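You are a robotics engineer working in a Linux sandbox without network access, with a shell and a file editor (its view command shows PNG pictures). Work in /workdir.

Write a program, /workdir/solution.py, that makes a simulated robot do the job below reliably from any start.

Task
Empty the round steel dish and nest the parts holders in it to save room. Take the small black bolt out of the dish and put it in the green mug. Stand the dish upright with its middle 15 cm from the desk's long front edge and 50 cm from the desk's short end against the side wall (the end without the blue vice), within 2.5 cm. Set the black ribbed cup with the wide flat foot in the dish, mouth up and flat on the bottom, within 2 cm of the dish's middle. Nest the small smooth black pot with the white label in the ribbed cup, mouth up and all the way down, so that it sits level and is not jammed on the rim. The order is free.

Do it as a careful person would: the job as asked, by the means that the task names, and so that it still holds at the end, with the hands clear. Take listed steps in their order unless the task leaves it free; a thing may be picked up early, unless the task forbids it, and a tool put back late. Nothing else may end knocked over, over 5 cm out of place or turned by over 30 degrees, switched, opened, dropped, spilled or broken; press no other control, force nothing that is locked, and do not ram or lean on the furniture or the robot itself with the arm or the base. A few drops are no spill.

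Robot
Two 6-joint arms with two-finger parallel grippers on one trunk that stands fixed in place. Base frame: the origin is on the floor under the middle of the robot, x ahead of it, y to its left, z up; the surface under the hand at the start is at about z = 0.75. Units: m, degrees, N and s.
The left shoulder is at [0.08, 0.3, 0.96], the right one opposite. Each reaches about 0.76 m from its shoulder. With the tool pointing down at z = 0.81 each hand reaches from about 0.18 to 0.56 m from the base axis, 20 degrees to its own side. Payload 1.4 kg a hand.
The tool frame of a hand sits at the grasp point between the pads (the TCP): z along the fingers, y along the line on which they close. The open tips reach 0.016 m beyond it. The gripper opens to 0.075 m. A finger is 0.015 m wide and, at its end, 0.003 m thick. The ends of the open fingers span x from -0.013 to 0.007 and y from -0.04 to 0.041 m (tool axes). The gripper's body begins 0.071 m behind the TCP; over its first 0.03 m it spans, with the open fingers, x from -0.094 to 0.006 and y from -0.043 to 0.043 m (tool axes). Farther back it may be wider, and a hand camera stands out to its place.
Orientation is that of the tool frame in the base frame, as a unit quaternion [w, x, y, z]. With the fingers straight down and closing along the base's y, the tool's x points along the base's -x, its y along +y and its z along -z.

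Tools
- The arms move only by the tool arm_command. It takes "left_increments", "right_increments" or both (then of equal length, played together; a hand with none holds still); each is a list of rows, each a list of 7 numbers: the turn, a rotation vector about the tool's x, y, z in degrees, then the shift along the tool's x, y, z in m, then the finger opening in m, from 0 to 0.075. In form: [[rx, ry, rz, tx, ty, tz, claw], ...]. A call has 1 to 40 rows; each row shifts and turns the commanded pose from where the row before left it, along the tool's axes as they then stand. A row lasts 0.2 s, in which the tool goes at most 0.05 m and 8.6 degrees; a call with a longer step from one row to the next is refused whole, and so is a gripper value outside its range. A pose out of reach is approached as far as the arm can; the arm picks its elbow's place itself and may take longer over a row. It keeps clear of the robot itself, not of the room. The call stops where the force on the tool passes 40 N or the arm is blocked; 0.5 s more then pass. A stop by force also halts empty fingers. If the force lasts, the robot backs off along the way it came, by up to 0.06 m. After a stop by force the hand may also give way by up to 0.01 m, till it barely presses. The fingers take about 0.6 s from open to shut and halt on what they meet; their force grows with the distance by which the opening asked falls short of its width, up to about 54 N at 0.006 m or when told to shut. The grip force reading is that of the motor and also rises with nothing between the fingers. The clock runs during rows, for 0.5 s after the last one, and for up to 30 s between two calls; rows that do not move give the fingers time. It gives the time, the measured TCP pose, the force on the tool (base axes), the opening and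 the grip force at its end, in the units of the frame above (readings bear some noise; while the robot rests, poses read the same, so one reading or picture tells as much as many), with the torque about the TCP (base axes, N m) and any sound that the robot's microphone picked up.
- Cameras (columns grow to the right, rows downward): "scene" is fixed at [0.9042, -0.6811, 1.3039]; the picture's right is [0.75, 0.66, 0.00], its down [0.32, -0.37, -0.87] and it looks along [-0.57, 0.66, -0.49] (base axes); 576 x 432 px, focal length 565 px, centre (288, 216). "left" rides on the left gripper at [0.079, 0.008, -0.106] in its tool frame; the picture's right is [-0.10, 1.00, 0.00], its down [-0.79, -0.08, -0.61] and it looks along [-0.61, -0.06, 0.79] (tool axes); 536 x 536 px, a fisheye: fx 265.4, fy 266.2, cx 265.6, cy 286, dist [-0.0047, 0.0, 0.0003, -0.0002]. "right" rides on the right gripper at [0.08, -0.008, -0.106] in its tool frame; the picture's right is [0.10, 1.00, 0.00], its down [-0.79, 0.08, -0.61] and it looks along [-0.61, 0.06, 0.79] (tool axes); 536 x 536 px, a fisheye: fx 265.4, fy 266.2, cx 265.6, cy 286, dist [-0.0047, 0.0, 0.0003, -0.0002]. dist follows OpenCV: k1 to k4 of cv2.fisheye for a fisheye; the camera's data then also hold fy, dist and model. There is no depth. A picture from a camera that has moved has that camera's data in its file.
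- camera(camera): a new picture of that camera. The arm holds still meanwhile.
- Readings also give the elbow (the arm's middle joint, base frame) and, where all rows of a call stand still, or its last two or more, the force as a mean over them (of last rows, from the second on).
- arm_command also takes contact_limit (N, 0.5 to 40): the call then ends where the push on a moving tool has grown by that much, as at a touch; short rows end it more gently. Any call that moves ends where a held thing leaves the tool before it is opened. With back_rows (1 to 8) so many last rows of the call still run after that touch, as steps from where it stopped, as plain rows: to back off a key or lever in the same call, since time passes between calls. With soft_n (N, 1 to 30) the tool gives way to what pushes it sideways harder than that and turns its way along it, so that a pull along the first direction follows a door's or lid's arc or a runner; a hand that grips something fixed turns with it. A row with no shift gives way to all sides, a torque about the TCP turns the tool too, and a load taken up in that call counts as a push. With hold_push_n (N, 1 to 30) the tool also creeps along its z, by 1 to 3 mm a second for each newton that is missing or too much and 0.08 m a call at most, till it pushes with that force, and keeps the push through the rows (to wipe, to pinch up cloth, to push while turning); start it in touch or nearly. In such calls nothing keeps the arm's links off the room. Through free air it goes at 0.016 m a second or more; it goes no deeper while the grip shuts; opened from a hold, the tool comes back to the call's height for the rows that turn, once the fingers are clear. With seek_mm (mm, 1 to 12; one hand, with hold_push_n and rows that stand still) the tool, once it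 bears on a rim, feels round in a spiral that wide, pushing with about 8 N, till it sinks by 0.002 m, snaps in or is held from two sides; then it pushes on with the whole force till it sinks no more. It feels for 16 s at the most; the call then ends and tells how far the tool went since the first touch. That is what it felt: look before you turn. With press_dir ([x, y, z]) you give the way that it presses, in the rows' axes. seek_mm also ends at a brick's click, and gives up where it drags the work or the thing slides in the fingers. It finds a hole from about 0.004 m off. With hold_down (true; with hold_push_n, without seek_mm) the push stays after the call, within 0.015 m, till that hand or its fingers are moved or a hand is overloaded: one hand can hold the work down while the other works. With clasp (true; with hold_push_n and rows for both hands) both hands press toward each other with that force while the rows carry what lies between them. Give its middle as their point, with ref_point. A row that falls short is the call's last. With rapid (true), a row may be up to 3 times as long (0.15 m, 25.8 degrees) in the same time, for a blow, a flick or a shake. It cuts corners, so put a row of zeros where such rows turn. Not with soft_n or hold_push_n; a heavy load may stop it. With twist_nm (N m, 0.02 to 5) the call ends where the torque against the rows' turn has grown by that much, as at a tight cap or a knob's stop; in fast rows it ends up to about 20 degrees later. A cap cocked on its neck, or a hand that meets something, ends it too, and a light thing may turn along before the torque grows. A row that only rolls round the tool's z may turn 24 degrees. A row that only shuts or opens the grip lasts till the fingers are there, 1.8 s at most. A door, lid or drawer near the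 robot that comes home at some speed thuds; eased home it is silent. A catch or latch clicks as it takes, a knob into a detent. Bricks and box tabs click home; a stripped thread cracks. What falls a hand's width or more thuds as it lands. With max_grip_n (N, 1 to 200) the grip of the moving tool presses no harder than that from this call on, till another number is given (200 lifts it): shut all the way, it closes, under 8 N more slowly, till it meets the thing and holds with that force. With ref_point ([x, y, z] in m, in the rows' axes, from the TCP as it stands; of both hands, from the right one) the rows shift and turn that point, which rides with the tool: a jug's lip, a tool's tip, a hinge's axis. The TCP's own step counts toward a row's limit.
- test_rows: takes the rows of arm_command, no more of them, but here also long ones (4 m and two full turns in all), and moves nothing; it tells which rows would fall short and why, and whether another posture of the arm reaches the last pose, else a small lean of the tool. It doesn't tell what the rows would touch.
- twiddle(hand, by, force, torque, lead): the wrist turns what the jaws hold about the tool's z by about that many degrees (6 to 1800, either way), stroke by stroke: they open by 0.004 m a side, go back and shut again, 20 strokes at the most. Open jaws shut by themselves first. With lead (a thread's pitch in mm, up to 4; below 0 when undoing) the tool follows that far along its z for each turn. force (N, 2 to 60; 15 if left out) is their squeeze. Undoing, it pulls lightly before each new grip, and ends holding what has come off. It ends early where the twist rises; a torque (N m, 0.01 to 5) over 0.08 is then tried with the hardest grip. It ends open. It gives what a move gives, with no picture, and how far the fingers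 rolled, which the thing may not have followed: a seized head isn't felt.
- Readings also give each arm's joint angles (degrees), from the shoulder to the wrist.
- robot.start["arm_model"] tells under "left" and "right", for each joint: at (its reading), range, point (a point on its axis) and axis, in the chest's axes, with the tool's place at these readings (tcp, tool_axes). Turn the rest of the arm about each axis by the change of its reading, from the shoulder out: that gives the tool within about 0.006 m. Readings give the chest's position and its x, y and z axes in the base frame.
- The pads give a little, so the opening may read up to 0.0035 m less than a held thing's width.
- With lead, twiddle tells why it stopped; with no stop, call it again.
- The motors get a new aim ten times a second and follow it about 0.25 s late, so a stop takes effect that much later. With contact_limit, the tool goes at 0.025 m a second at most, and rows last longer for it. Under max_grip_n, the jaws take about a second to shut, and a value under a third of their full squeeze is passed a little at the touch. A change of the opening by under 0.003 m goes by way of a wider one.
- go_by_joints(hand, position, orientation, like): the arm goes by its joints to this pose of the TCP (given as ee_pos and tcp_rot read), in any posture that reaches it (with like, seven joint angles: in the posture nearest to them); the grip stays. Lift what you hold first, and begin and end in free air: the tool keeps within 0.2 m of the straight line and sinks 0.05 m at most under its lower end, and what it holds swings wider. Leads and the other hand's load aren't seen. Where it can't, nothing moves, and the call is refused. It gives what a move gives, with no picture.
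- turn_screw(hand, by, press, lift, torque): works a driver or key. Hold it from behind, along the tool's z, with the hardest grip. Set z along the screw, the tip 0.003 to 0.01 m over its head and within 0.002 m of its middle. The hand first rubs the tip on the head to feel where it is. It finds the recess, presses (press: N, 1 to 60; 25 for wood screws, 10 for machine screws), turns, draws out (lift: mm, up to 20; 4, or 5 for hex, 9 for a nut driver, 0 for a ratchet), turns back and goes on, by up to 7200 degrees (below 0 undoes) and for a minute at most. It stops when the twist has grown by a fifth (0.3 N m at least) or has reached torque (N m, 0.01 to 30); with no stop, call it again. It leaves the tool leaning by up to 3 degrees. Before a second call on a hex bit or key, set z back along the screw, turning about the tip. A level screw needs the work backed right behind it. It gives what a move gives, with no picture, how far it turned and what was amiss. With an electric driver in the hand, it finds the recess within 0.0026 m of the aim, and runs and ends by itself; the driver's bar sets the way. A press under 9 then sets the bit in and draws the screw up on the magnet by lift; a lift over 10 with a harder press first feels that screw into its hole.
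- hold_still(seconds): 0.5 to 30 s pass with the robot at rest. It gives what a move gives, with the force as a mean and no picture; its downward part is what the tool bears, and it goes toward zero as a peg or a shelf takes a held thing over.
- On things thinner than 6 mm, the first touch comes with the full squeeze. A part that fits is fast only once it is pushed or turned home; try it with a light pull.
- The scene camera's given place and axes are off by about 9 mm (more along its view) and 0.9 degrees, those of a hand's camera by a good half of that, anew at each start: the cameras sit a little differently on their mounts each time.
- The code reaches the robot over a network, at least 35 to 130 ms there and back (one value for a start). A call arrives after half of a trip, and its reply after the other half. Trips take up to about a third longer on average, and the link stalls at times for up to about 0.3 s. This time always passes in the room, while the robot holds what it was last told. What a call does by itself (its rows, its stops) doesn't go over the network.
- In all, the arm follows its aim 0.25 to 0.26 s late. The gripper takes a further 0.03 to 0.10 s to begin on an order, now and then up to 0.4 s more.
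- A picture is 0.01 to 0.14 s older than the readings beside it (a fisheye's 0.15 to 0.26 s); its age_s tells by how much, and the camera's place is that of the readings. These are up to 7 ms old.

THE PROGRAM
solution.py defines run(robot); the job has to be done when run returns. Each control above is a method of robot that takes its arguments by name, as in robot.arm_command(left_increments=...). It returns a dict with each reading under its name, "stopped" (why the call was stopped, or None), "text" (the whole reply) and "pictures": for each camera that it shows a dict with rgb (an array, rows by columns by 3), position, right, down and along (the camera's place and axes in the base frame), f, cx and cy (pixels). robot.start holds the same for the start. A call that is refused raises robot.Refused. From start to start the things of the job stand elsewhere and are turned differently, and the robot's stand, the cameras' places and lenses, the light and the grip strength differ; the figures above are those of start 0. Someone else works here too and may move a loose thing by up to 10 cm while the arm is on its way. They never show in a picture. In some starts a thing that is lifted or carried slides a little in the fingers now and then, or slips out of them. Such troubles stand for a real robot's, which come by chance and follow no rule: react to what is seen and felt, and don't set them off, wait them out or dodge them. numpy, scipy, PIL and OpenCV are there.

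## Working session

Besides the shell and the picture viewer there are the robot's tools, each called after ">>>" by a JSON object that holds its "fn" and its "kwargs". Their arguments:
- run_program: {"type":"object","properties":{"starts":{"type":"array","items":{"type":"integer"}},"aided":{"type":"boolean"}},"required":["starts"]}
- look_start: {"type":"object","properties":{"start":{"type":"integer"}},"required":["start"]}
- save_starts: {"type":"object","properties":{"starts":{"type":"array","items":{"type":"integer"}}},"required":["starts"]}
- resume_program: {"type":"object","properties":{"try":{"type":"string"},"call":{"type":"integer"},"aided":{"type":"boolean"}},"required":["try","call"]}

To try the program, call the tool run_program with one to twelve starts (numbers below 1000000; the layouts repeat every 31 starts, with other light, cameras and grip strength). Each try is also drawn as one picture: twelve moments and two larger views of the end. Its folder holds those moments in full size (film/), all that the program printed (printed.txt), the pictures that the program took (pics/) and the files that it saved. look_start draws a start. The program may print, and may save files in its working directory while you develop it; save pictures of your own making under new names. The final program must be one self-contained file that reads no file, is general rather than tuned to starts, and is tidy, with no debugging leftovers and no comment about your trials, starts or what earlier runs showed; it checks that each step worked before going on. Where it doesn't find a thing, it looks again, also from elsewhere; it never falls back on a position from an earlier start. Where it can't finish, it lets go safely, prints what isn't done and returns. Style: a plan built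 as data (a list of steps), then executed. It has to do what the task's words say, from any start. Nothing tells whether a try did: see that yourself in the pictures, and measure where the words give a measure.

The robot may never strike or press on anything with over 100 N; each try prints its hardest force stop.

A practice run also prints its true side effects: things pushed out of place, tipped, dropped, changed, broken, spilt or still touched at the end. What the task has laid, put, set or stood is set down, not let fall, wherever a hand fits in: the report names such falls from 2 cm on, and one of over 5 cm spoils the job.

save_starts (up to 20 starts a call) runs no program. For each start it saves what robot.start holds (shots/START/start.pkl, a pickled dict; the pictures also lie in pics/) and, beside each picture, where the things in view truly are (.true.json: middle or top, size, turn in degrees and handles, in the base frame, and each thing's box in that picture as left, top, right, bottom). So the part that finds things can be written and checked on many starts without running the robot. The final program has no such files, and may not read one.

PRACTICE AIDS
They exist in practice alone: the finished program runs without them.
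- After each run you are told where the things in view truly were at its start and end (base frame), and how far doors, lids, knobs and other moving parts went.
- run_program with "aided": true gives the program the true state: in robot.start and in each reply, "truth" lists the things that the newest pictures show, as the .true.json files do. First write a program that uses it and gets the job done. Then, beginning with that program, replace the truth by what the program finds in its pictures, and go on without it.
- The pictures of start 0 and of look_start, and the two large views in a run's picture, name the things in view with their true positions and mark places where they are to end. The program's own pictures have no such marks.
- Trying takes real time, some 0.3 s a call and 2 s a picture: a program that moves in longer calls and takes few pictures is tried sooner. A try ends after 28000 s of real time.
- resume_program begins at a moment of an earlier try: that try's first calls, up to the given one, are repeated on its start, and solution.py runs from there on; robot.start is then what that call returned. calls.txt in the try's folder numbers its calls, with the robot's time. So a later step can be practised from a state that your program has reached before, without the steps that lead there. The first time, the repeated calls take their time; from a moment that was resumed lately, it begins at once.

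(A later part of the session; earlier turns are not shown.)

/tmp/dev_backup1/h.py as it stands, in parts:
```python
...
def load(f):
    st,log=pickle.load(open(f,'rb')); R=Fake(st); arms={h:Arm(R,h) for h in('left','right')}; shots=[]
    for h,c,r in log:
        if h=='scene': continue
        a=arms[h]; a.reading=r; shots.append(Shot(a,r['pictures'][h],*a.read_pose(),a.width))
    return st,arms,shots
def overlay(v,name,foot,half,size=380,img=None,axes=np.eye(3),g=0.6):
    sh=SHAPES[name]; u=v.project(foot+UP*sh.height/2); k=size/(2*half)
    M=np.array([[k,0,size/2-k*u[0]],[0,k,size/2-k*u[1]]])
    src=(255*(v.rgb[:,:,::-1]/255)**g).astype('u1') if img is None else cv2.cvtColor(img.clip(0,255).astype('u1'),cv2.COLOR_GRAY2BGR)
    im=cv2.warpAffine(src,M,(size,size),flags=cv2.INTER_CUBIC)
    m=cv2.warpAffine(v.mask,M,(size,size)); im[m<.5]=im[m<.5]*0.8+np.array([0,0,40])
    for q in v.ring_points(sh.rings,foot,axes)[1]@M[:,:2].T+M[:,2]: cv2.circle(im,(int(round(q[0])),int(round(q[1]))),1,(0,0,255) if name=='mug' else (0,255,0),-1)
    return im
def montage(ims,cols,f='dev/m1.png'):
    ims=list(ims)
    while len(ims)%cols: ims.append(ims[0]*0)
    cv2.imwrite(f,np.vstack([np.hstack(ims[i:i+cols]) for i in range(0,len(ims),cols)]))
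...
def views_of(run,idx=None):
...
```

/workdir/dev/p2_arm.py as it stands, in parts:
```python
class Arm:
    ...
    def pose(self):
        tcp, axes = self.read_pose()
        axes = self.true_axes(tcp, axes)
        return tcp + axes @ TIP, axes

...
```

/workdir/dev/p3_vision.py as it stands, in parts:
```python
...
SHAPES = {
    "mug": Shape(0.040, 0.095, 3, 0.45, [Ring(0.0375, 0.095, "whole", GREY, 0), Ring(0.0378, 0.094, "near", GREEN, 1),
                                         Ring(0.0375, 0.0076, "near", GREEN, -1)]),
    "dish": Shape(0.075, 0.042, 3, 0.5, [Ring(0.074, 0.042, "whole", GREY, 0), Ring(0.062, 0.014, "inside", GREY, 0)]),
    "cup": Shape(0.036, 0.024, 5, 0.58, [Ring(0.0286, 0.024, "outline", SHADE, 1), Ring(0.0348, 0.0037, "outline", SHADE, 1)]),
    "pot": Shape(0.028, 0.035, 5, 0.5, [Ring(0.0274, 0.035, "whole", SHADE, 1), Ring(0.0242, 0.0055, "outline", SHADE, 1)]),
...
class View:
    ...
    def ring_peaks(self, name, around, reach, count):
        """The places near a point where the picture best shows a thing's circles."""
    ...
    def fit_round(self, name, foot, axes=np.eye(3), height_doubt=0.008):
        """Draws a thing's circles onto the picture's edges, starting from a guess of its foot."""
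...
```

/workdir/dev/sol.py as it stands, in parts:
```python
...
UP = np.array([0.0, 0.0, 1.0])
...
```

```bash
cd /workdir && cat dev/p6_job.py
```

```text
# Fingertip places and yaws from which the hands see the desk. Each hand waits at its last one.
LOOKOUTS = {"left": [(0.29, 0.14, 1.00, -35), (0.27, 0.25, 1.01, 10), (0.26, 0.22, 1.01, -10)],
            "right": [(0.29, -0.15, 1.00, 35), (0.27, -0.44, 1.00, -50), (0.31, -0.33, 1.00, -10), (0.26, -0.27, 1.01, 10)]}
# How they are shifted from one round of looking to the next.
LOOKOUT_SHIFTS = [(0, 0, 0, 0), (0.05, 0.03, -0.02, 15), (0.04, -0.03, 0.02, -15)]


class Job:
    def __init__(self, robot):
        self.arms = [Arm(robot, "left"), Arm(robot, "right")]
        self.bench = Bench()
        self.busy = None  # the arm that is out over the desk
        self.rounds, self.survey_shots = 0, []
        self.bolt_hint = None  # where the bolt is likely to be while it is out of sight
        self.fallen = set()  # the things that have slipped out and not been set down since
        self.inspected = False

    # Moving and looking

    def travel(self, arm, tip, stance):
        if self.busy is not arm:
            self.park()
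        self.busy, self.inspected = arm, False
        path = self.bench.route(arm, tip, stance)
        if path[0][0][2] > arm.tip[2] + 0.005:
            arm.creep(*path[0], step=0.02)
        arm.go(path[1:])
        arm.settle(tip, stance)

    def park(self):
        if arm := self.busy:
            *tip, yaw = LOOKOUTS[arm.side][-1]
            self.travel(arm, np.array(tip), (yaw, 0, 0))
            if arm.opening < OPEN:
                arm.grip(OPEN)
            self.busy = None

    def look_round(self):
        """Pictures from all lookouts."""
        shift, shots = LOOKOUT_SHIFTS[self.rounds % len(LOOKOUT_SHIFTS)], []
        self.rounds += 1
        for arm in self.arms:
            for *tip, yaw in np.add(LOOKOUTS[arm.side], shift):
                self.travel(arm, np.array(tip), (yaw, 0, 0))
                shots.append(arm.snap())
        return shots

    def look(self, arm, *wanted):
        """Takes a picture and notes where the wanted things are, and any other that has been moved. Returns what it saw."""
        bench, view = self.bench, View(arm.snap())
        held = [name for hand in self.arms if hand.load for name in (hand.load.name, *hand.load.contents)]
        if arm.load:
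            self.gauge(arm, view)
            tip, axes = arm.pose()
            view.hide(tip + arm.load_points() @ axes.T)
        seen = set()
        for name, foot in bench.sightings(view, [name for name in ROUND if name not in held]):
            bench.note(name, foot, 0 if name in wanted else 0.01 + 0.08 * apart(foot, view.place))
            seen.add(name)
        if "bolt" in wanted and bench.find_bolt(view, bench.things.get("bolt", self.bolt_hint)):
            seen.add("bolt")
        return seen

    def sight(self, arm, *names):
        """Sees these things from close by. If one does not show, the waiting hand looks whether it has been moved."""
        before = dict(self.bench.things)
        for name in set(names) - self.look(arm, *names):
            self.look(next(other for other in self.arms if other is not arm))
            if not self.bench.within(before[name], name, 0.02):
                raise Moved(f"the {name} is not where it was")
            raise Setback(f"the {name} was not seen from close by")

    def gauge(self, arm, view):
        """Notes where a held cup or pot sits in the fingers."""
        if arm.load.name in ("cup", "pot"):
            tip, axes = arm.pose()
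            foot = arm.load_foot()
            fit = view.find_round("nest" if arm.load.contents else arm.load.name, foot, 0.015, lambda *_: foot[2])
            print("gauge", fit and (np.round((fit.foot - foot) * 1000), round(float(fit.quality), 2)))
            if fit and np.linalg.norm(fit.foot - foot) < 0.02:
                arm.load = arm.load._replace(foot=(fit.foot - tip) @ axes)

    def approach(self, arm, name, offset, stance, heights):
        """Brings the fingertips down over a point that lies at an offset from a thing, with a look at each height."""
        bench = self.bench
        for height, go, leeway in zip(heights, (self.travel, Arm.creep), (0.025, 0.015)):
            aim = bench.things[name]
            go(arm, aim + offset + UP * height, stance)
            self.sight(arm, name)
            if not bench.within(aim, name, leeway):
                raise Moved(f"the {name} is not where it was")

    # Taking and setting down

    def take(self, arm, name, stance):
        bench = self.bench
        offset, way = grip_offset(name, stance), way_out(name, stance)
        if arm.opening != SPREAD[name]:
            arm.grip(SPREAD[name])
        self.approach(arm, name, offset + 0.035 * (way - UP), stance, (HOVER, 0.038))
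        tip = bench.things[name] + offset
        if name == "bolt":
            if abs(wrap(2 * (stance[0] - bench.bolt_yaw))) > 90:
                raise Moved("the bolt has turned")
            arm.touch_down(tip, stance)
            arm.grip(0.012)
            arm.touch_down(tip, stance)
        elif not arm.creep(tip, stance, way=way) and arm.tip[2] > tip[2] + 0.005:
            raise Setback(f"the fingers landed on something before they were round the {name}")
        arm.grip(0.0)
        tip, axes = arm.pose()
        foot = bench.things[name] + (tip - offset - bench.things[name]) * [1, 1, 0]
        body = np.vstack([circle(radius_of(name), z) for z in (0, SHAPES[name].height if name in SHAPES else 0.006)])
        arm.load = Load(name, (foot - tip) @ axes, body @ axes, bench.contents(name), stance)
        if not arm.holds:
            self.release(arm)
            raise Setback(f"the fingers did not get hold of the {name}")
        arm.creep(tip + UP * 0.018, stance)
        if name in ("cup", "pot"):
            self.look(arm)

    def release(self, arm):
        """Opens the fingers and draws them up clear of the thing."""
        name, stance = arm.load.name, arm.stance
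        self.bench.note(name, arm.load_foot())
        self.fallen -= {name, *arm.load.contents}
        arm.load = None
        arm.grip(SPREAD[name])
        tip, way = arm.tip, way_out(name, stance)
        arm.creep(tip + 0.03 * way, stance, way=way)
        arm.creep(tip + 0.03 * way + UP * 0.03, stance, step=0.02)

    def set_down(self, arm, target, stance):
        bench, name = self.bench, arm.load.name
        holder = bench.holder_at(name, target)
        if holder:
            self.approach(arm, holder, UP * FLOORS[holder] - axes_of(stance) @ arm.load.foot, stance, (0.047,))
            target = bench.floor(holder)
        else:
            self.travel(arm, target - axes_of(stance) @ arm.load.foot + UP * 0.025, stance)
        tip = target - axes_of(stance) @ arm.load.foot
        if holder == "cup":
            self.feel_into_cup(arm, tip, stance)
        elif not arm.touch_down(tip, stance) or arm.tip[2] > tip[2] + 0.018:
            raise Setback(f"the {name} did not come to stand where it should")
        print("set", name, np.round((arm.tip - tip) * 1000))
        self.release(arm)
        self.sight(arm, name, *(other for other in HOLDERS[name] if bench.within(target, other, 0.03)))

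    def feel_into_cup(self, arm, tip, stance):
        """Lowers the pot into the cup. Where it bears on the rim, it tries a little to each side."""
        arm.creep(tip + UP * 0.026, stance, step=0.006)
        for nudge in [0 * UP, 0 * UP, *0.003 * heading(stance[0] + np.array([180, 0, 90, -90]))]:
            arm.creep(tip + nudge - UP * 0.012, stance, step=0.004)
            if arm.tip[2] < tip[2] + 0.005:
                return
            print("rim", np.round((arm.tip - tip) * 1000))
        raise Setback("the pot did not go down into the cup")

    def drop_in_mug(self, arm, stance):
        """Reaches into the mug as far as the fingers fit, and lets go of the bolt."""
        bench, offset = self.bench, dip_offset(stance)
        self.approach(arm, "mug", offset, stance, (HOVER, 0.068))
        tip = bench.things["mug"] + offset
        if arm.creep(tip + UP * 0.016, stance):
            arm.creep(tip, stance, step=0.005, press=0.008)
        if arm.tip[2] > tip[2] + 0.01:
            raise Setback("the fingers did not get down into the mug")
        arm.load = None
        self.lose_bolt(bench.floor("mug"))
        arm.grip(0.011, rows=3)
        arm.grip(0.0)
        arm.creep(tip + UP * 0.03, stance, step=0.007)
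        arm.creep(tip + UP * HOVER, stance, step=0.02)
        self.look(arm, "mug")

    def lose_bolt(self, hint):
        self.bench.things.pop("bolt", None)
        self.bolt_hint = hint

    def play(self, name, move):
        print(name, move.arm.side, round(move.cost, 1), move.pick, move.place)
        if not move.arm.load:
            self.take(move.arm, name, move.pick)
        if self.bench.holder_at(name, move.target) == "mug":
            self.drop_in_mug(move.arm, move.place)
        else:
            self.set_down(move.arm, move.target, move.place)

    def free_hands(self, but=None):
        """Sets whatever a hand holds down at a free place."""
        for arm in self.arms:
            if arm.load and arm.load.name != but:
                self.play(arm.load.name, move_aside(self.bench, self.arms, arm.load.name))

    # The plan's steps and their checks

    def survey(self):
        self.survey_shots += self.look_round()
        self.bench.read_survey(self.survey_shots)
        self.bolt_hint = self.bench.floor("dish")

    def surveyed(self):
        return self.bolt_hint is not None

    def find_bolt(self):
        """Looks into the dish, into the mug and over the desk, beginning where the bolt is likeliest to be."""
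        bench, hint = self.bench, self.bolt_hint
        desk = hint * [1, 1, 0] + UP * DESK + np.vstack([circle(0.05, count=3), circle(0.16, count=4)])
        places = [bench.floor("dish"), bench.floor("mug"), *(place for place in desk if not bench.holder_at("bolt", place))]
        for place in sorted(places, key=lambda place: apart(place, hint)):
            holder = bench.holder_at("bolt", place)
            if view := best_view(bench, self.arms, place, *((0.235, 0) if holder == "mug" else (0.2, 20))):
                self.travel(*view)
                self.bolt_hint = place
                if "bolt" in self.look(view[0], "bolt", holder):
                    return
        self.bolt_hint = hint
        raise Setback("the bolt was not seen")

    def bolt_found(self):
        return "bolt" in self.bench.things

    def clear_spot(self):
        name = self.bench.in_the_way()[0]
        self.free_hands(but=name)
        self.play(name, move_aside(self.bench, self.arms, name))

    def spot_clear(self):
        return not self.bench.in_the_way() or self.placed("dish")

    def target(self, name):
        return self.bench.spot if name == "dish" else self.bench.floor(HOLDERS[name][0])

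    def bring(self, name):
        """Carries a thing to where it belongs or, if no one hand reaches both places, to a free place on the way."""
        bench, target = self.bench, self.target(name)
        self.free_hands(but=name)
        self.play(name, direct_move(bench, self.arms, name, target) or move_aside(bench, self.arms, name, target))

    def placed(self, name):
        held = {arm.load.name for arm in self.arms if arm.load}
        if name in held | self.fallen:
            return False
        in_use = name == "dish" and (held or self.bench.contents("dish"))
        return self.bench.within(self.target(name), name, 0.02 if in_use else LEEWAY[name])

    def inspect(self):
        self.park()
        for arm in self.arms:
            self.look(arm)
        self.inspected = True

    def is_inspected(self):
        return self.inspected

    def recover(self):
        """After a setback: draws back, sets down what is still held, and looks where everything is."""
        if not self.surveyed():
            return
        self.let_go()
        self.bench.locate([View(shot) for shot in self.look_round()])

    def let_go(self):
        bench, arm = self.bench, self.busy
        if arm is None:
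            return
        if arm.load and not arm.holds:
            name, foot, arm.load = arm.load.name, arm.load_foot(), None
            foot[2] = bench.support(name, foot)
            if name == "bolt":
                self.lose_bolt(foot)
            else:
                bench.note(name, foot)
                self.fallen.add(name)
        arm.creep(arm.tip + UP * max(0.03, DESK + 0.06 - arm.tip[2]), arm.stance)
        self.free_hands()


LEEWAY = {"bolt": 0.032, "dish": 0.012, "cup": 0.014, "pot": 0.006}  # how far from its target a thing may be seen
TRIES = 6

# A step is taken, with its arguments, while its check fails, provided that the steps it needs are done.
Step = namedtuple("Step", "key text action check arguments needs")
PLAN = [
    Step("survey", "survey the desk", Job.survey, Job.surveyed, (), ()),
    Step("find", "see where the bolt is", Job.find_bolt, Job.bolt_found, (), ("survey",)),
    Step("bolt", "put the bolt in the mug", Job.bring, Job.placed, ("bolt",), ("find",)),
    Step("clear", "clear the dish's spot", Job.clear_spot, Job.spot_clear, (), ("survey",)),
    Step("dish", "stand the dish on its spot", Job.bring, Job.placed, ("dish",), ("clear",)),
    Step("cup", "set the ribbed cup in the dish", Job.bring, Job.placed, ("cup",), ("dish",)),
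    Step("pot", "nest the pot in the cup", Job.bring, Job.placed, ("pot",), ("cup",)),
    Step("inspect", "draw back and look over the result", Job.inspect, Job.is_inspected, (), ("survey",)),
]


def steps_done(job):
    done = set()
    for step in PLAN:
        if done.issuperset(step.needs) and step.check(job, *step.arguments):
            done.add(step.key)
    return done


def attempt(job, what, action, *arguments):
    """Runs an action; returns the trouble that it met, if any."""
    try:
        action(job, *arguments)
    except (Setback, job.arms[0].robot.Refused) as trouble:
        print(f"Setback while trying to {what}: {trouble}")
        return trouble
    return None


def run(robot):
    job, tries = Job(robot), Counter()
    while True:
        done = steps_done(job)
        step = next((step for step in PLAN if step.key not in done and done.issuperset(step.needs) and tries[step] < TRIES), None)
        if step is None:
            break
        tries[step] += 1
        trouble = attempt(job, step.text, step.action, *step.arguments)
        if trouble and not isinstance(trouble, Moved):
            attempt(job, "recover", Job.recover)
    attempt(job, "let go", Job.let_go)
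    attempt(job, "draw back", Job.park)
    print("\n".join(f"Not done: {step.text}" for step in PLAN if step.key not in done) or "All done.")
```

```bash
cd /workdir && cat dev/p4_survey.py dev/log_tail.py dev/h.py dev/t6.py dev/pics.py dev/show.py dev/exp.py; ls runs | tail -40
```

```text
def calibrate_mount(arm, shots):
    """Puts the hand's camera where it must sit for the open fingertips to show as they do."""
    picture = shots[0].picture
    brightest = np.max([shot.picture["rgb"].mean(2) for shot in shots], 0).astype(np.float32)
    corners = TIP + np.array([[0, -0.0385, 0], [0, 0.0385, 0]])

    def pixels(place):
        return fisheye(picture, (corners - place) @ arm.camera_axes)

    found = []
    for (u, v), inward in zip(pixels(arm.camera_place).astype(int), (0.25, -0.25)):
        patch = cv2.resize(brightest[v - 45:v + 50, u - 45:u + 45], None, fx=4, fy=4, interpolation=cv2.INTER_CUBIC)
        _, labels = cv2.connectedComponents((patch < np.sqrt(np.prod(np.percentile(patch, [5, 55]) + 10)) - 10).astype(np.uint8))
        y, x = np.nonzero(labels == np.bincount(labels[-1], labels[-1] > 0).argmax())
        point = inward * x - y > np.max(inward * x - y) - 2
        found.append(np.array([x[point].mean(), y[point].mean()]) / 4 + [u - 45.375, v - 45.375])
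    fit = least_squares(lambda place: (pixels(place) - found).ravel(), arm.camera_place)
    if abs(fit.fun).max() < 3 and np.linalg.norm(fit.x - arm.camera_place) < 0.025:
        arm.camera_place = fit.x


def straight_lines(view):
    """For each straight edge in a picture: the normal of its plane of sight (camera axes), and its doubt."""
    half, focal = 550, 280
    rays = square(half, 1) + UP * focal
    flat = sample(255 * (view.rgb.mean(2) / 255) ** 0.7, fisheye(view.shot.picture, rays)).astype(np.uint8)
    ends = cv2.createLineSegmentDetector(cv2.LSD_REFINE_STD, 0.7, 0.6, 1.0).detect(flat)[0].reshape(-1, 2, 2)
    ends = unit(np.dstack([ends - half, np.full(ends.shape[:2], focal)]))
    normals = np.cross(ends[:, 0], ends[:, 1])
    lengths = np.linalg.norm(normals, axis=1)
    free = sample(cv2.erode(view.mask, np.ones((11, 11))), fisheye(view.shot.picture, ends.sum(1))) > 0.99
    keep = free & (lengths > 0.05)
    return unit(normals[keep]), 0.0012 / lengths[keep] + 0.006


def calibrate_wrist(arm, shots):
    """Sets the wrist's tilt errors so that the room's edges run level or upright.

    Returns the room's turn as this hand sees it, in degrees mod 90.
    """
    lines = [straight_lines(View(shot)) for shot in shots]
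    doubt = np.concatenate([d for _, d in lines])

    def misses(x):
        arm.wrist_error = np.array([x[0], x[1], 0])
        normals = np.vstack([n @ (arm.true_axes(s.tcp, s.axes) @ arm.camera_axes).T for s, (n, _) in zip(shots, lines)])
        return abs(normals @ turn(UP * x[2])).min(1) / doubt

    guesses = box_corners((-0.04, 0, 0.04), (-0.04, 0, 0.04), np.radians(np.arange(0, 90, 2)))
    x = min(guesses, key=lambda x: np.log1p(misses(x) ** 2 / 4).sum())
    for scale in (2, 1, 0.6):
        x = least_squares(misses, x, loss="cauchy", f_scale=scale).x
    arm.wrist_error = np.array([x[0], x[1], 0])
    return np.degrees(x[2])


def common_turn(sightings):
    """The turn of all cameras about the upright, in degrees, by which they best agree on where things are."""
    pull, hold = 0.0, 0.03 ** -2
    for pairs in sightings:
        eyes = np.array([view.place for view, _ in pairs])
        rays = np.array([foot for _, foot in pairs]) - eyes
        weights = 1 / (0.004 ** 2 + 0.02 ** 2 * apart(rays, 0) ** 2)
        feet, swing = eyes + rays, np.cross(UP, rays)
        feet, swing = (v - np.average(v, 0, weights) for v in (feet, swing))
        pull -= weights @ (feet * swing).sum(1)
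        hold += weights @ (swing * swing).sum(1)
    return np.degrees(pull / hold)


def rise_across(view, layer, points):
    """The rise of a layer from row to row of these points, as a median over the columns in view."""
    uv = view.project(points)
    values = sample(np.log(view.grey + 5) if layer == GREY else view.layers[..., layer], uv)
    free = sample(view.mask, uv) > 0.99
    values = gaussian_filter1d(values, 1.5, axis=0)
    rise = np.ma.masked_array(np.roll(values, -5, 0) - np.roll(values, 5, 0), ~(np.roll(free, -9, 0) & np.roll(free, 9, 0)))
    rise[:9] = rise[-9:] = np.ma.masked
    return np.where(rise.count(1) > 0.3 * points.shape[1], np.ma.median(rise, 1).filled(0), 0)


def consensus(estimates, what):
    """The weighted mean of those (value, weight) pairs that lie near the best-backed value."""
    if not estimates:
        raise Setback(f"{what} was not seen")
    values, weights = np.array([v for v, _ in estimates]), np.array([w for _, w in estimates])
    near = np.linalg.norm((values[:, None] - values).reshape(len(values), len(values), -1), axis=2) < 0.025
    backers = near[(near @ np.sqrt(weights)).argmax()]
    return np.average(values[backers], 0, weights[backers])


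def front_edge(views, inward, along, feet):
    """How far inward the desk's front edge lies: the last brightening line before the things."""
    depths = (feet @ inward).min() + np.arange(-0.3, -0.01, 0.001)
    stretch = np.median(feet @ along) + np.arange(-0.15, 0.15, 0.003)
    points = depths[:, None, None] * inward + stretch[:, None] * along + UP * DESK
    estimates = []
    for view in views:
        rise = rise_across(view, GREY, points)
        peaks, _ = find_peaks(rise, height=max(0.1, 0.3 * rise.max()))
        if len(peaks):
            estimates.append((depths[peaks[-1]], np.linalg.norm(points[peaks[-1]].mean(0) - view.place) ** -4))
    return consensus(estimates, "the desk's front edge")


def wall_end(views, inward, along, feet, front):
    """How far along the desk ends: there the wood's warm colour gives way to the side wall's grey."""
    places = (feet @ along).max() + np.arange(0.01, 0.6, 0.001)
    points = places[:, None, None] * along + (front + np.arange(0.015, 0.25, 0.002))[:, None] * inward + UP * DESK
    estimates = []
    for view in views:
        fall = -rise_across(view, WARMTH, points)
        if fall.max() > 3:
            estimates.append((places[fall.argmax()], np.linalg.norm(points[fall.argmax()].mean(0) - view.place) ** -4))
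    return consensus(estimates, "the desk's end at the wall")




import pickle as _pickle, sys as _sys, copy as _copy
class _Logged:
    def __init__(s, robot):
        s._r, s.start, s.Refused, s.log, s.last, s.calls = robot, robot.start, robot.Refused, [], robot.start, []
    def __getattr__(s, name):
        def call(**k):
            r = getattr(s._r, name)(**k)
            f, where, arm = _sys._getframe(1), [], None
            while f and f.f_code.co_name != 'run':
                where.append(f.f_code.co_name)
                if isinstance(f.f_locals.get('self'), Arm): arm = f.f_locals['self']
                f = f.f_back
            where = '/'.join(w for w in where[::-1] if w not in ('command', 'follow', 'go', 'snap'))
            state = dict(where=where, side=arm and arm.side, cal=arm and (arm.wrist_error.copy(), arm.camera_place.copy()), load=arm and arm.load and (arm.load.name, arm.load_points(), arm.load.foot))
            if name == 'camera': s.log.append((k['camera'], len(s.calls), {**s.last, **r, **state, 'things': _copy.deepcopy(JOB.bench.things)}))
            elif 'time' in r: s.last = r
            s.calls.append((name, k, {**{a: b for a, b in r.items() if a not in ('pictures',)}, **state}))
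            return r
        return call
_run, _init = run, Job.__init__
def _i(self, robot):
    global JOB
    JOB = self; _init(self, robot)
Job.__init__ = _i
def run(robot):
    LOG = _Logged(robot)
    try: _run(LOG)
    finally:
        _pickle.dump((robot.start, LOG.log), open('log.pkl', 'wb')); _pickle.dump(LOG.calls, open('calls.pkl', 'wb'))
import sys,pickle,json,glob,time; sys.path.insert(0,'/workdir/dev')
from sol import *
np.set_printoptions(precision=1,suppress=True,linewidth=220)
NAMES={'mug':'mug','steel parts dish':'dish','ribbed end cap':'cup','small black pot':'pot','short five-millimetre bolt':'bolt','desk front strip':'strip','black controller box':'box'}
def truth(n):
    T={}
    for f in glob.glob(f'/workdir/shots/{n%31}/pics/*.true.json')+glob.glob(f'/workdir/shots/{n%31+31}/pics/*.true.json'):
        for t in json.load(open(f))['things']:
            if t['name'] in NAMES: T[NAMES[t['name']]]=t
    P={k:np.array([*t['centre'][:2],t['foot_top_z'][0]]) for k,t in T.items() if 'centre' in t}
    if 'mug' in T:
        h=np.array(T['mug']['handles'][0])-P['mug']; h[2]=0; P['mug']=P['mug']-0.019*unit(h); P['handle']=unit(h)
    a=T['dish']['yaw']+90; P['inward']=heading(a); P['goal']=P['dish']+0.01*heading(a)+0.18*heading(a+90); P['boltyaw']=T['bolt']['yaw'] if 'bolt' in T else None
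    return P
class Fake:
    def __init__(s,start): s.start=start
def load(f):
    st,log=pickle.load(open(f,'rb')); R=Fake(st); arms={h:Arm(R,h) for h in('left','right')}; shots=[]
    for h,c,r in log:
        if h=='scene': continue
        a=arms[h]; a.reading=r; shots.append(Shot(a,r['pictures'][h],*a.read_pose(),a.width))
    return st,arms,shots
def overlay(v,name,foot,half,size=380,img=None,axes=np.eye(3),g=0.6):
    sh=SHAPES[name]; u=v.project(foot+UP*sh.height/2); k=size/(2*half)
    M=np.array([[k,0,size/2-k*u[0]],[0,k,size/2-k*u[1]]])
    src=(255*(v.rgb[:,:,::-1]/255)**g).astype('u1') if img is None else cv2.cvtColor(img.clip(0,255).astype('u1'),cv2.COLOR_GRAY2BGR)
    im=cv2.warpAffine(src,M,(size,size),flags=cv2.INTER_CUBIC)
    m=cv2.warpAffine(v.mask,M,(size,size)); im[m<.5]=im[m<.5]*0.8+np.array([0,0,40])
    for q in v.ring_points(sh.rings,foot,axes)[1]@M[:,:2].T+M[:,2]: cv2.circle(im,(int(round(q[0])),int(round(q[1]))),1,(0,0,255) if name=='mug' else (0,255,0),-1)
    return im
def montage(ims,cols,f='dev/m1.png'):
    ims=list(ims)
    while len(ims)%cols: ims.append(ims[0]*0)
    cv2.imwrite(f,np.vstack([np.hstack(ims[i:i+cols]) for i in range(0,len(ims),cols)]))
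def quick(f,n):
    st,arms,shots=load(f); T=truth(n)
    for h,a in arms.items():
        S=[s for s in shots if s.arm is a and s.opening>0.07]; calibrate_mount(a,S); y=calibrate_wrist(a,S[:6])
        a.wrist_error[2]+=np.radians(wrap((np.degrees(y)-bearing(T['inward']))*4)/4)
    return arms,shots,T
COL=[(0,0,255),(0,160,0),(255,0,0),(0,160,200),(200,0,200),(200,160,0),(0,0,0),(120,120,120)]*3
def plot(curves,w=600,h=190):
    im=np.full((h,w,3),255,'u1')
    if not curves: return im
    lo=min(c.min() for _,c in curves);hi=max(c.max() for _,c in curves)
    for k in range(13): cv2.line(im,(k*w//12,0),(k*w//12,h),(225,225,225) if k!=6 else (120,120,120),1)
    for i,c in curves: cv2.polylines(im,[np.c_[np.linspace(0,w,len(c)),h-5-(c-lo)/(hi-lo)*(h-10)].astype('i4')],False,COL[i],1,cv2.LINE_AA)
    cv2.putText(im,'%.0f..%.0f'%(lo,hi),(3,14),0,.5,(0,0,0),1); cv2.rectangle(im,(0,0),(w-1,h-1),(0,0,0)); return im
def views_of(run,idx=None):
    st,log=pickle.load(open(run+'/log.pkl','rb')); out={}
    last={h:r['cal'] for h,c,r in log}
    for i,(h,c,r) in enumerate(log):
        if idx is not None and i not in idx: continue
        a=Arm(Fake(st),h); a.reading=r; a.wrist_error,a.camera_place=last[h] if 'survey' in r['where'] else r['cal']
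        v=View(Shot(a,r['pictures'][h],*a.read_pose(),a.width)); v.r=r; v.arm=a; v.load=r['load']; v.bare=v.mask.copy()
        if r['load']: tip,ax=a.pose(); v.hide(tip+r['load'][1]@ax.T)
        v.T={NAMES[t['name']]:np.array([*t['centre'][:2],t['foot_top_z'][0]]) for t in r.get('truth',[]) if t['name'] in NAMES and 'centre' in t}
        v.tilt={NAMES[t['name']]:t.get('tilt') for t in r.get('truth',[]) if t['name'] in NAMES}
        out[i]=v
    return out
from h import *
V=views_of(sys.argv[1],[int(a.split(':')[0]) for a in sys.argv[2:]]); ims=[]
for a in sys.argv[2:]:
    i,name=a.split(':'); v=V[int(i)]; c=v.T.get(name,v.r['things'][name])*(1,1,1) if name!='mug' else v.r['things'][name]
    if v.load and v.load[0]==name: v.mask=v.bare
    F=[v.fit_round(name,p) for p in v.ring_peaks(name,c,0.13,4)]+[v.fit_round(name,c)]
    print(a,' '.join(f"{np.round((f.foot-c)*1000,1)} q{f.quality:.2f} s{f.seen:.2f};" for f in F))
    f=F[-1]; ims.append(overlay(v,name,f.foot,SHAPES[name].radius*400/np.linalg.norm(v.place-c-UP*SHAPES[name].height/2)*(1.3 if name=='mug' else 1),size=470))
montage(ims,4)
from h import *
st,log=pickle.load(open(sys.argv[1]+'/log.pkl','rb'))
print('; '.join(f"{i}{h[0]} {'/'.join(r['where'].split('/')[-4:-1])}{'+'+r['load'][0] if r['load'] else ''}" for i,(h,c,r) in enumerate(log) if 'look_round' not in r['where'] and (len(sys.argv)<3 or int(sys.argv[2])<=i<int(sys.argv[3]))))
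import sys,pickle,cv2,numpy as np
# show.py log cols gamma crop(x0,y0,x1,y1) zoom idx...
st,log=pickle.load(open(sys.argv[1],'rb')); cols=int(sys.argv[2]); g=float(sys.argv[3]); x0,y0,x1,y1=map(int,sys.argv[4].split(',')); z=float(sys.argv[5])
ims=[]
for i in map(int,sys.argv[6:]):
    im=log[i][2]['pictures'][log[i][0]]['rgb'][y0:y1,x0:x1,::-1]
    im=cv2.resize((255*(im/255.)**g).astype(np.uint8),None,fx=z,fy=z,interpolation=cv2.INTER_CUBIC); cv2.putText(im,str(i),(5,20),0,0.7,(0,255,255),2); ims.append(im)
while len(ims)%cols: ims.append(ims[0]*0)
cv2.imwrite('dev/m1.png',np.vstack([np.hstack(ims[i:i+cols]) for i in range(0,len(ims),cols)]))
# exp.py RUN CALL bodyfile : builds a solution.py that restores the arms' calibration at that call and runs body
import sys,pickle,base64
run,call,body=sys.argv[1],int(sys.argv[2]),sys.argv[3]
st,log=pickle.load(open(run+'/log.pkl','rb')); C=pickle.load(open(run+'/calls.pkl','rb'))
st={**st,'pictures':{k:{a:b for a,b in p.items() if a!='rgb'} for k,p in st['pictures'].items()}}
cal={r['side']:r['cal'] for n,k,r in C[:call] if r['side']}
things=[r['things'] for h,c,r in log if c<call][-1]
blob=base64.b64encode(pickle.dumps((st,cal,things))).decode()
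open('solution.py','w').write(open('dev/sol.py').read()+f'''
import pickle,base64
def restore(robot):
    st,cal,things=pickle.loads(base64.b64decode("{blob}")); now=robot.start; robot.start=st
    job=Job(robot); job.bench.things=things
    for a in job.arms: a.wrist_error,a.camera_place=cal[a.side]; a.reading=now
    return job
'''+open(body).read())
003_start4
004_start0
005_start0
005_start1
005_start2
006_start0
006_start1
006_start2
007_start1
008_start10
008_start20
008_start3
008_start4
008_start6
008_start8
009_start0
010_start0
010_start3
011_start0
011_start3
012_start11
012_start3
012_start4
012_start5
012_start7
012_start9
013_start9
014_start9
015_start9
016_start9
```

```bash
cd /workdir && cat runs/012_start5/printed.txt | head -60; python3 dev/pics.py runs/012_start5; python3 dev/t6.py runs/012_start5 20:dish 33:dish 21:dish 19:cup
```

```text
bolt in dish 21
bolt right 0.2 [90.  5. -5.] [-10.  20.   0.]
bolt in dish 32
bolt in dish 23
bolt in mug 27
dish right 0.3 [ 0. 20. 22.] [10. 20. 22.]
set dish [ 0.  1. -3.]
cup left 0.8 [ 0. 30.  0.] [-30.  30.   0.]
gauge None
gauge None
Setback while trying to set the ribbed cup in the dish: the dish was not seen from close by
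cup left 0.0 [ 0. 30.  0.] [ 0. 30.  0.]
set cup [ 2. -3. 12.]
cup left 0.4 [ 0. 25.  0.] [-30.  25.   0.]
gauge (array([-0., -0.,  1.]), 0.94)
gauge (array([ 0., -0., -0.]), 0.9)
Setback while trying to set the ribbed cup in the dish: the dish was not seen from close by
cup left 0.0 [ 0. 25.  0.] [ 0. 25.  0.]
set cup [2. 0. 4.]
cup left 0.4 [ 0. 25.  0.] [-30.  25.   0.]
Setback while trying to set the ribbed cup in the dish: the cup is not where it was
cup left 0.5 [-10.  25.   0.] [-30.  25.   0.]
Setback while trying to set the ribbed cup in the dish: the cup is not where it was
cup left 0.4 [ 0. 25.  0.] [-30.  25.   0.]
gauge (array([-1., -0.,  0.]), 0.94)
gauge (array([ 0., -0., -0.]), 0.91)
Setback while trying to set the ribbed cup in the dish: the dish was not seen from close by
cup left 0.0 [ 0. 25.  0.] [ 0. 25.  0.]
set cup [3. 2. 4.]
cup left 0.4 [ 0. 25.  0.] [-30.  25.   0.]
gauge (array([ 0., -0.,  0.]), 0.93)
gauge (array([-0.,  0.,  0.]), 0.89)
Setback while trying to set the ribbed cup in the dish: the dish was not seen from close by
cup left 0.0 [ 0. 25.  0.] [ 0. 25.  0.]
set cup [1. 1. 5.]
Not done: set the ribbed cup in the dish
Not done: nest the pot in the cup
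7r attempt/find_bolt; 8r take/approach/sight; 9r take/approach/sight; 10r drop_in_mug/approach/sight+bolt; 11r drop_in_mug/approach/sight+bolt; 12r bring/play/drop_in_mug; 13r attempt/find_bolt; 14r take/approach/sight; 15r take/approach/sight; 16r play/set_down/sight; 17l take/approach/sight; 18l take/approach/sight; 19l bring/play/take+cup; 20l set_down/approach/sight+cup; 21r set_down/approach/sight; 22l play/set_down/sight; 30l take/approach/sight; 31l take/approach/sight; 32l bring/play/take+cup; 33l set_down/approach/sight+cup; 34r set_down/approach/sight; 35l play/set_down/sight; 43l take/approach/sight; 44l take/approach/sight; 45l take/approach/sight; 46l take/approach/sight; 47l bring/play/take+cup; 48l set_down/approach/sight+cup; 49r set_down/approach/sight; 50l play/set_down/sight; 58l take/approach/sight; 59l take/approach/sight; 60l bring/play/take+cup; 61l set_down/approach/sight+cup; 62r set_down/approach/sight; 63l play/set_down/sight; 71l attempt/inspect; 72r attempt/inspect
20:dish [-3.7 -4.   1.6] q0.27 s0.68; [ 1.4 -1.3  0.6] q0.28 s0.66;
33:dish [-3.1 -2.1  2.5] q0.30 s0.69; [  3.5 -69.1   0.9] q0.23 s0.52; [ 24.3 116.5  -0.6] q0.21 s0.65; [ 0.4 -1.3 -1.5] q0.26 s0.69;
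21:dish [-18.  125.2   0.1] q0.35 s0.48; [-12.9  -2.9   0.1] q0.37 s0.18; [-7.7 40.6  0. ] q0.36 s0.26; [0. 0. 0.] q0.00 s0.00;
19:cup [-15.9  -1.4   4.6] q0.16 s0.86; [66.6 -2.9 -4.9] q0.24 s1.00; [12.8 -4.5  2.6] q0.35 s0.87; [ 18.  100.6  -1.3] q0.12 s1.00; [ 1.3  0.6 -3.5] q0.11 s0.92;
```

View /workdir/dev/m1.png

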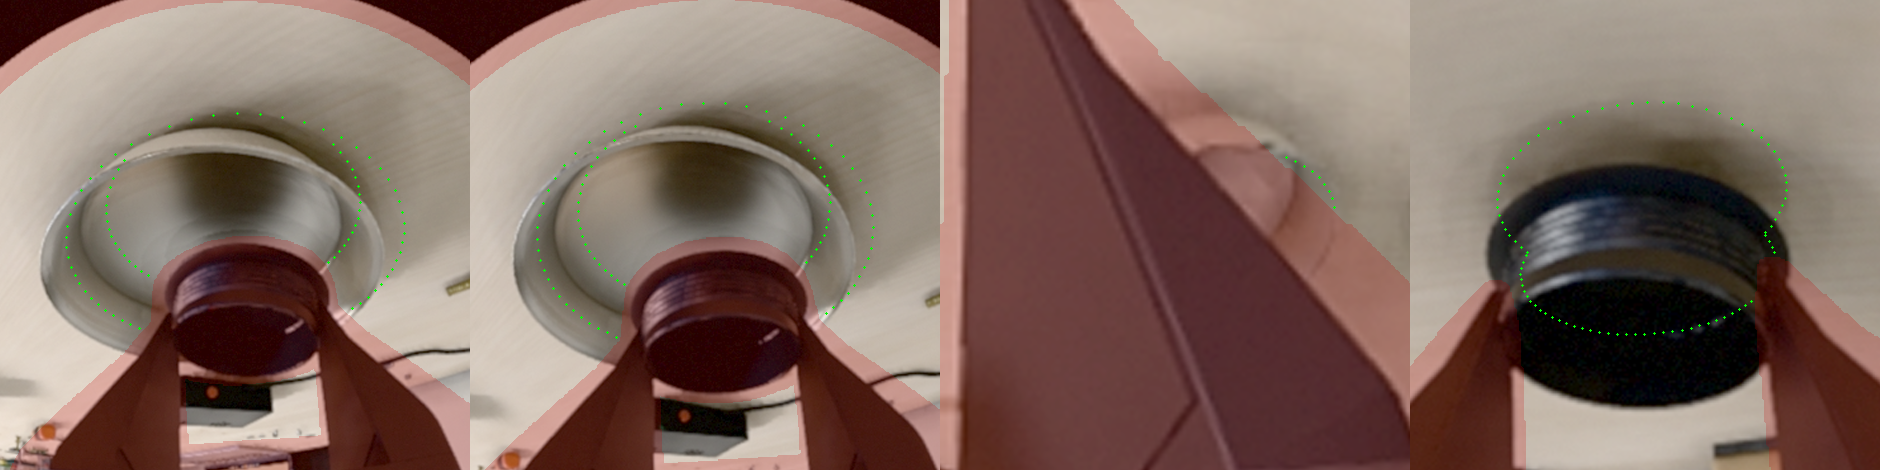

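```bash
cd /workdir && cat > dev/t10.py <<'EOF'
from h import *
V=views_of(sys.argv[1],[int(a.split(':')[0]) for a in sys.argv[2:]]); ims=[]
for a in sys.argv[2:]:
    i,name=a.split(':'); v=V[int(i)]; k='cup' if name=='nest' else name; c=v.T.get(k,v.r['things'][k]); b=v.r['things'][k]
    if v.load and v.load[0]==k: v.mask=v.bare; tip,ax=v.arm.pose(); b=tip+ax@v.load[2]
    F=[]
    for dz in (-0.02,-0.01,0,0.01,0.02):
        F+=[v.fit_round(name,p) for p in v.ring_peaks(name,c+UP*dz,0.06,3)]
    F=sorted(F,key=lambda f:-f.quality*f.seen**.25)[:2]
    print(a,'belief-truth',np.round((b-c)*1000),'cal',np.degrees(v.arm.wrist_error),v.arm.camera_place*1000,'stance',v.arm.stance,'tip',v.arm.tip*1000,' '.join(f"{np.round((f.foot-c)*1000,1)} q{f.quality:.2f} s{f.seen:.2f};" for f in F))
    f=F[0]; ims.append(overlay(v,name,f.foot,SHAPES[name].radius*400/np.linalg.norm(v.place-c-UP*SHAPES[name].height/2)*(1.3 if name=='mug' else 1),size=470))
montage(ims,4)
EOF
python3 dev/t10.py runs/012_start5 20:dish 33:dish 19:cup 18:cup 17:cup 16:dish 31:cup 32:cup
```

```text
20:dish belief-truth [ 1.  1. -1.] cal [3.6 0.3 2.2] [  71.5    4.6 -102.5] stance [-30.1  29.7   0.5] tip [517.1  47.2 813.2] [ -1.6 -13.4  11.7] q0.60 s0.61; [-10.2   2.2  20.5] q0.31 s0.66;
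33:dish belief-truth [ 1.  1. -1.] cal [3.6 0.3 2.2] [  71.5    4.6 -102.5] stance [-29.7  25.5   0.3] tip [518.1  49.1 820.7] [-6.9  1.2 20.2] q0.32 s0.67; [-3.2 -9.8 -7.3] q0.31 s0.68;
19:cup belief-truth [ 0. -3. 16.] cal [3.6 0.3 2.2] [  71.5    4.6 -102.5] stance [ 0.  30.5  0. ] tip [614.4 325.  785.5] [-7.8  2.2 19.2] q0.48 s0.68; [12.8 -4.5  2.6] q0.35 s0.87;
18:cup belief-truth [ 3. -0.  6.] cal [3.6 0.3 2.2] [  71.5    4.6 -102.5] stance [ 0.2 30.2  0.2] tip [613.6 327.5 801.9] [ 3.2 -3.8  6.8] q0.90 s1.00; [ 3.3 -3.8  6.6] q0.90 s1.00;
17:cup belief-truth [ 1.  4. -9.] cal [3.6 0.3 2.2] [  71.5    4.6 -102.5] stance [-0.1 30.  -0. ] tip [611.6 332.6 833.7] [ 3.1 -0.2  6.5] q0.91 s1.00; [ 3.4 -0.2  6.1] q0.90 s1.00;
16:dish belief-truth [-1.  2. -3.] cal [-1.8 -1.   3.5] [  79.9   -8.6 -104.1] stance [10.2 20.2 22.3] tip [530.2 -16.  826.4] [ 1.4  1.2 -1.5] q0.75 s0.98; [-4.5 -7.5  0.6] q0.43 s0.97;
31:cup belief-truth [ 3. -0.  5.] cal [3.6 0.3 2.2] [  71.5    4.6 -102.5] stance [ 0.1 24.8  0. ] tip [571.1 317.3 802.5] [ 2.8 -0.1  3.7] q0.90 s1.00; [ 2.6 -0.   3.9] q0.90 s1.00;
32:cup belief-truth [ 3. -1.  6.] cal [3.6 0.3 2.2] [  71.5    4.6 -102.5] stance [ 0.  25.5  0.1] tip [574.9 319.4 781.8] [ 2.9 -0.9  7.1] q0.94 s0.65; [ 2.8 -0.9  7.2] q0.94 s0.65;
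```

View /workdir/dev/m1.png

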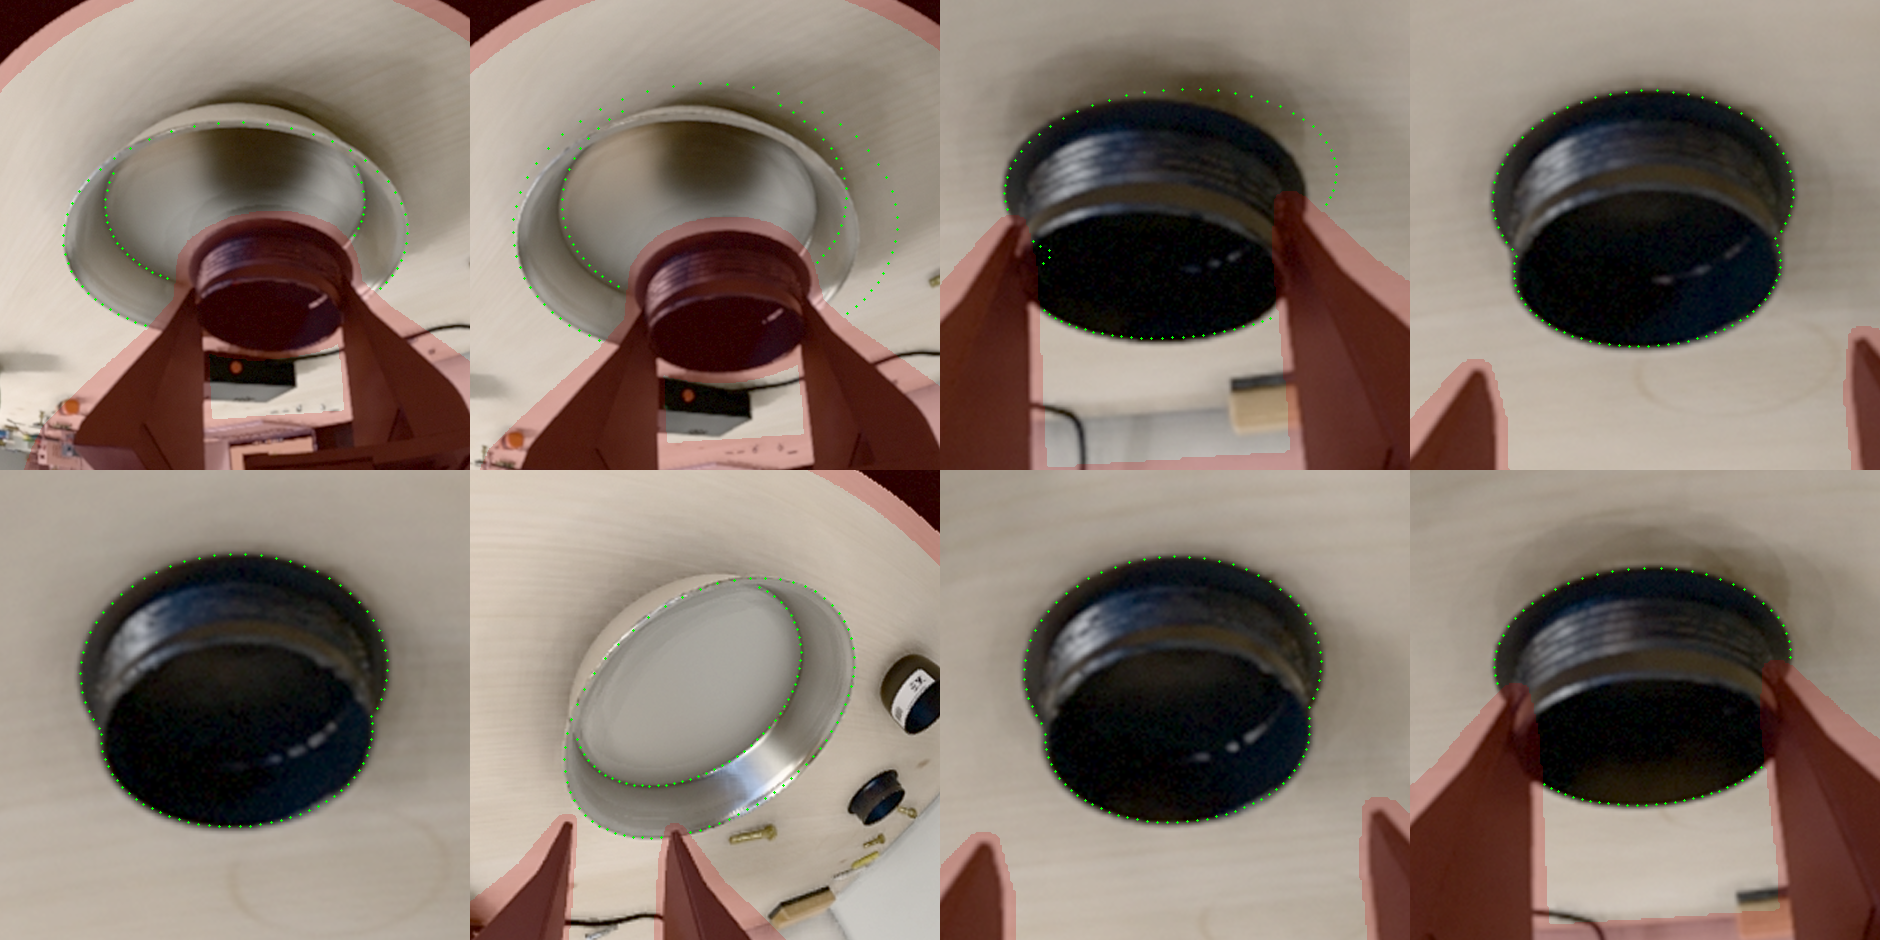

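```bash
cd /workdir && cat dev/calls.py dev/tr.py; python3 - <<'EOF'
import pickle
st,log=pickle.load(open('runs/012_start5/log.pkl','rb'))
for i in (18,19,20,22,31,32,33): 
    print(i,log[i][1],[{k:v for k,v in t.items() if k not in('box','size','name')} for t in log[i][2]['truth'] if t['name']=='ribbed end cap'])
EOF
```

```text
from h import *
C=pickle.load(open(sys.argv[1]+'/calls.pkl','rb')); st,_=pickle.load(open(sys.argv[1]+'/log.pkl','rb')); R=Fake(st); arms={h:Arm(R,h) for h in('left','right')}
a0,a1=(int(sys.argv[2]),int(sys.argv[3])) if len(sys.argv)>2 else (0,9999); k=-1
for i,(n,kw,r) in enumerate(C):
    if n=='camera': k+=1
    if not a0<=i<a1: continue
    w='/'.join(r['where'].split('/')[-3:])
    if n=='camera': print(i,'PIC',k,w); continue
    h=r['side']; a=arms[h]; a.reading=r; a.wrist_error=r['cal'][0]; rows=np.array(kw.get(h+'_increments',[[0]*7]))
    d=rows[:,3:6].sum(0)@a.read_pose()[1].T
    print(i,h[0],w[-34:].ljust(34),'d',(d*1000).round(0).astype(int),'tip',a.tip*1000,a.stance,'w%.1f'%(a.width*1000),'F',np.round(r[h+'_wrist_force']).astype(int),(r['stopped'] or '')[:70])
from h import *
st,log=pickle.load(open(sys.argv[1]+'/log.pkl','rb')); last={}
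for i,(c,k,r) in enumerate(log):
    o=[]
    for t in r.get('truth',[]):
        n=NAMES.get(t['name'])
        if n in('bolt','mug','dish','cup','pot') and last.get(n)!=(t['centre'],t['tilt']):
            last[n]=(t['centre'],t['tilt']); o.append(f"{n} {np.round(np.array(t['centre'])*1000).astype(int)} t{t['tilt']}")
    if o and i>=int(sys.argv[2]): print(i,k,r['where'][-25:],'; '.join(o))
18 139 [{'centre': [0.613, 0.328, 0.762], 'yaw': -47.0, 'tilt': 0, 'foot_top_z': [0.75, 0.774]}]
19 151 [{'centre': [0.617, 0.328, 0.78], 'yaw': -51.0, 'tilt': 8, 'foot_top_z': [0.763, 0.797]}]
20 155 [{'centre': [0.524, 0.058, 0.806], 'yaw': -81.0, 'tilt': 8, 'foot_top_z': [0.788, 0.823]}]
22 177 [{'centre': [0.572, 0.318, 0.762], 'yaw': -52.0, 'tilt': 0, 'foot_top_z': [0.75, 0.774]}]
31 211 [{'centre': [0.572, 0.318, 0.762], 'yaw': -52.0, 'tilt': 0, 'foot_top_z': [0.75, 0.774]}]
32 221 [{'centre': [0.575, 0.32, 0.779], 'yaw': -52.0, 'tilt': 0, 'foot_top_z': [0.767, 0.792]}]
33 224 [{'centre': [0.523, 0.061, 0.817], 'yaw': -82.0, 'tilt': 0, 'foot_top_z': [0.804, 0.829]}]
```

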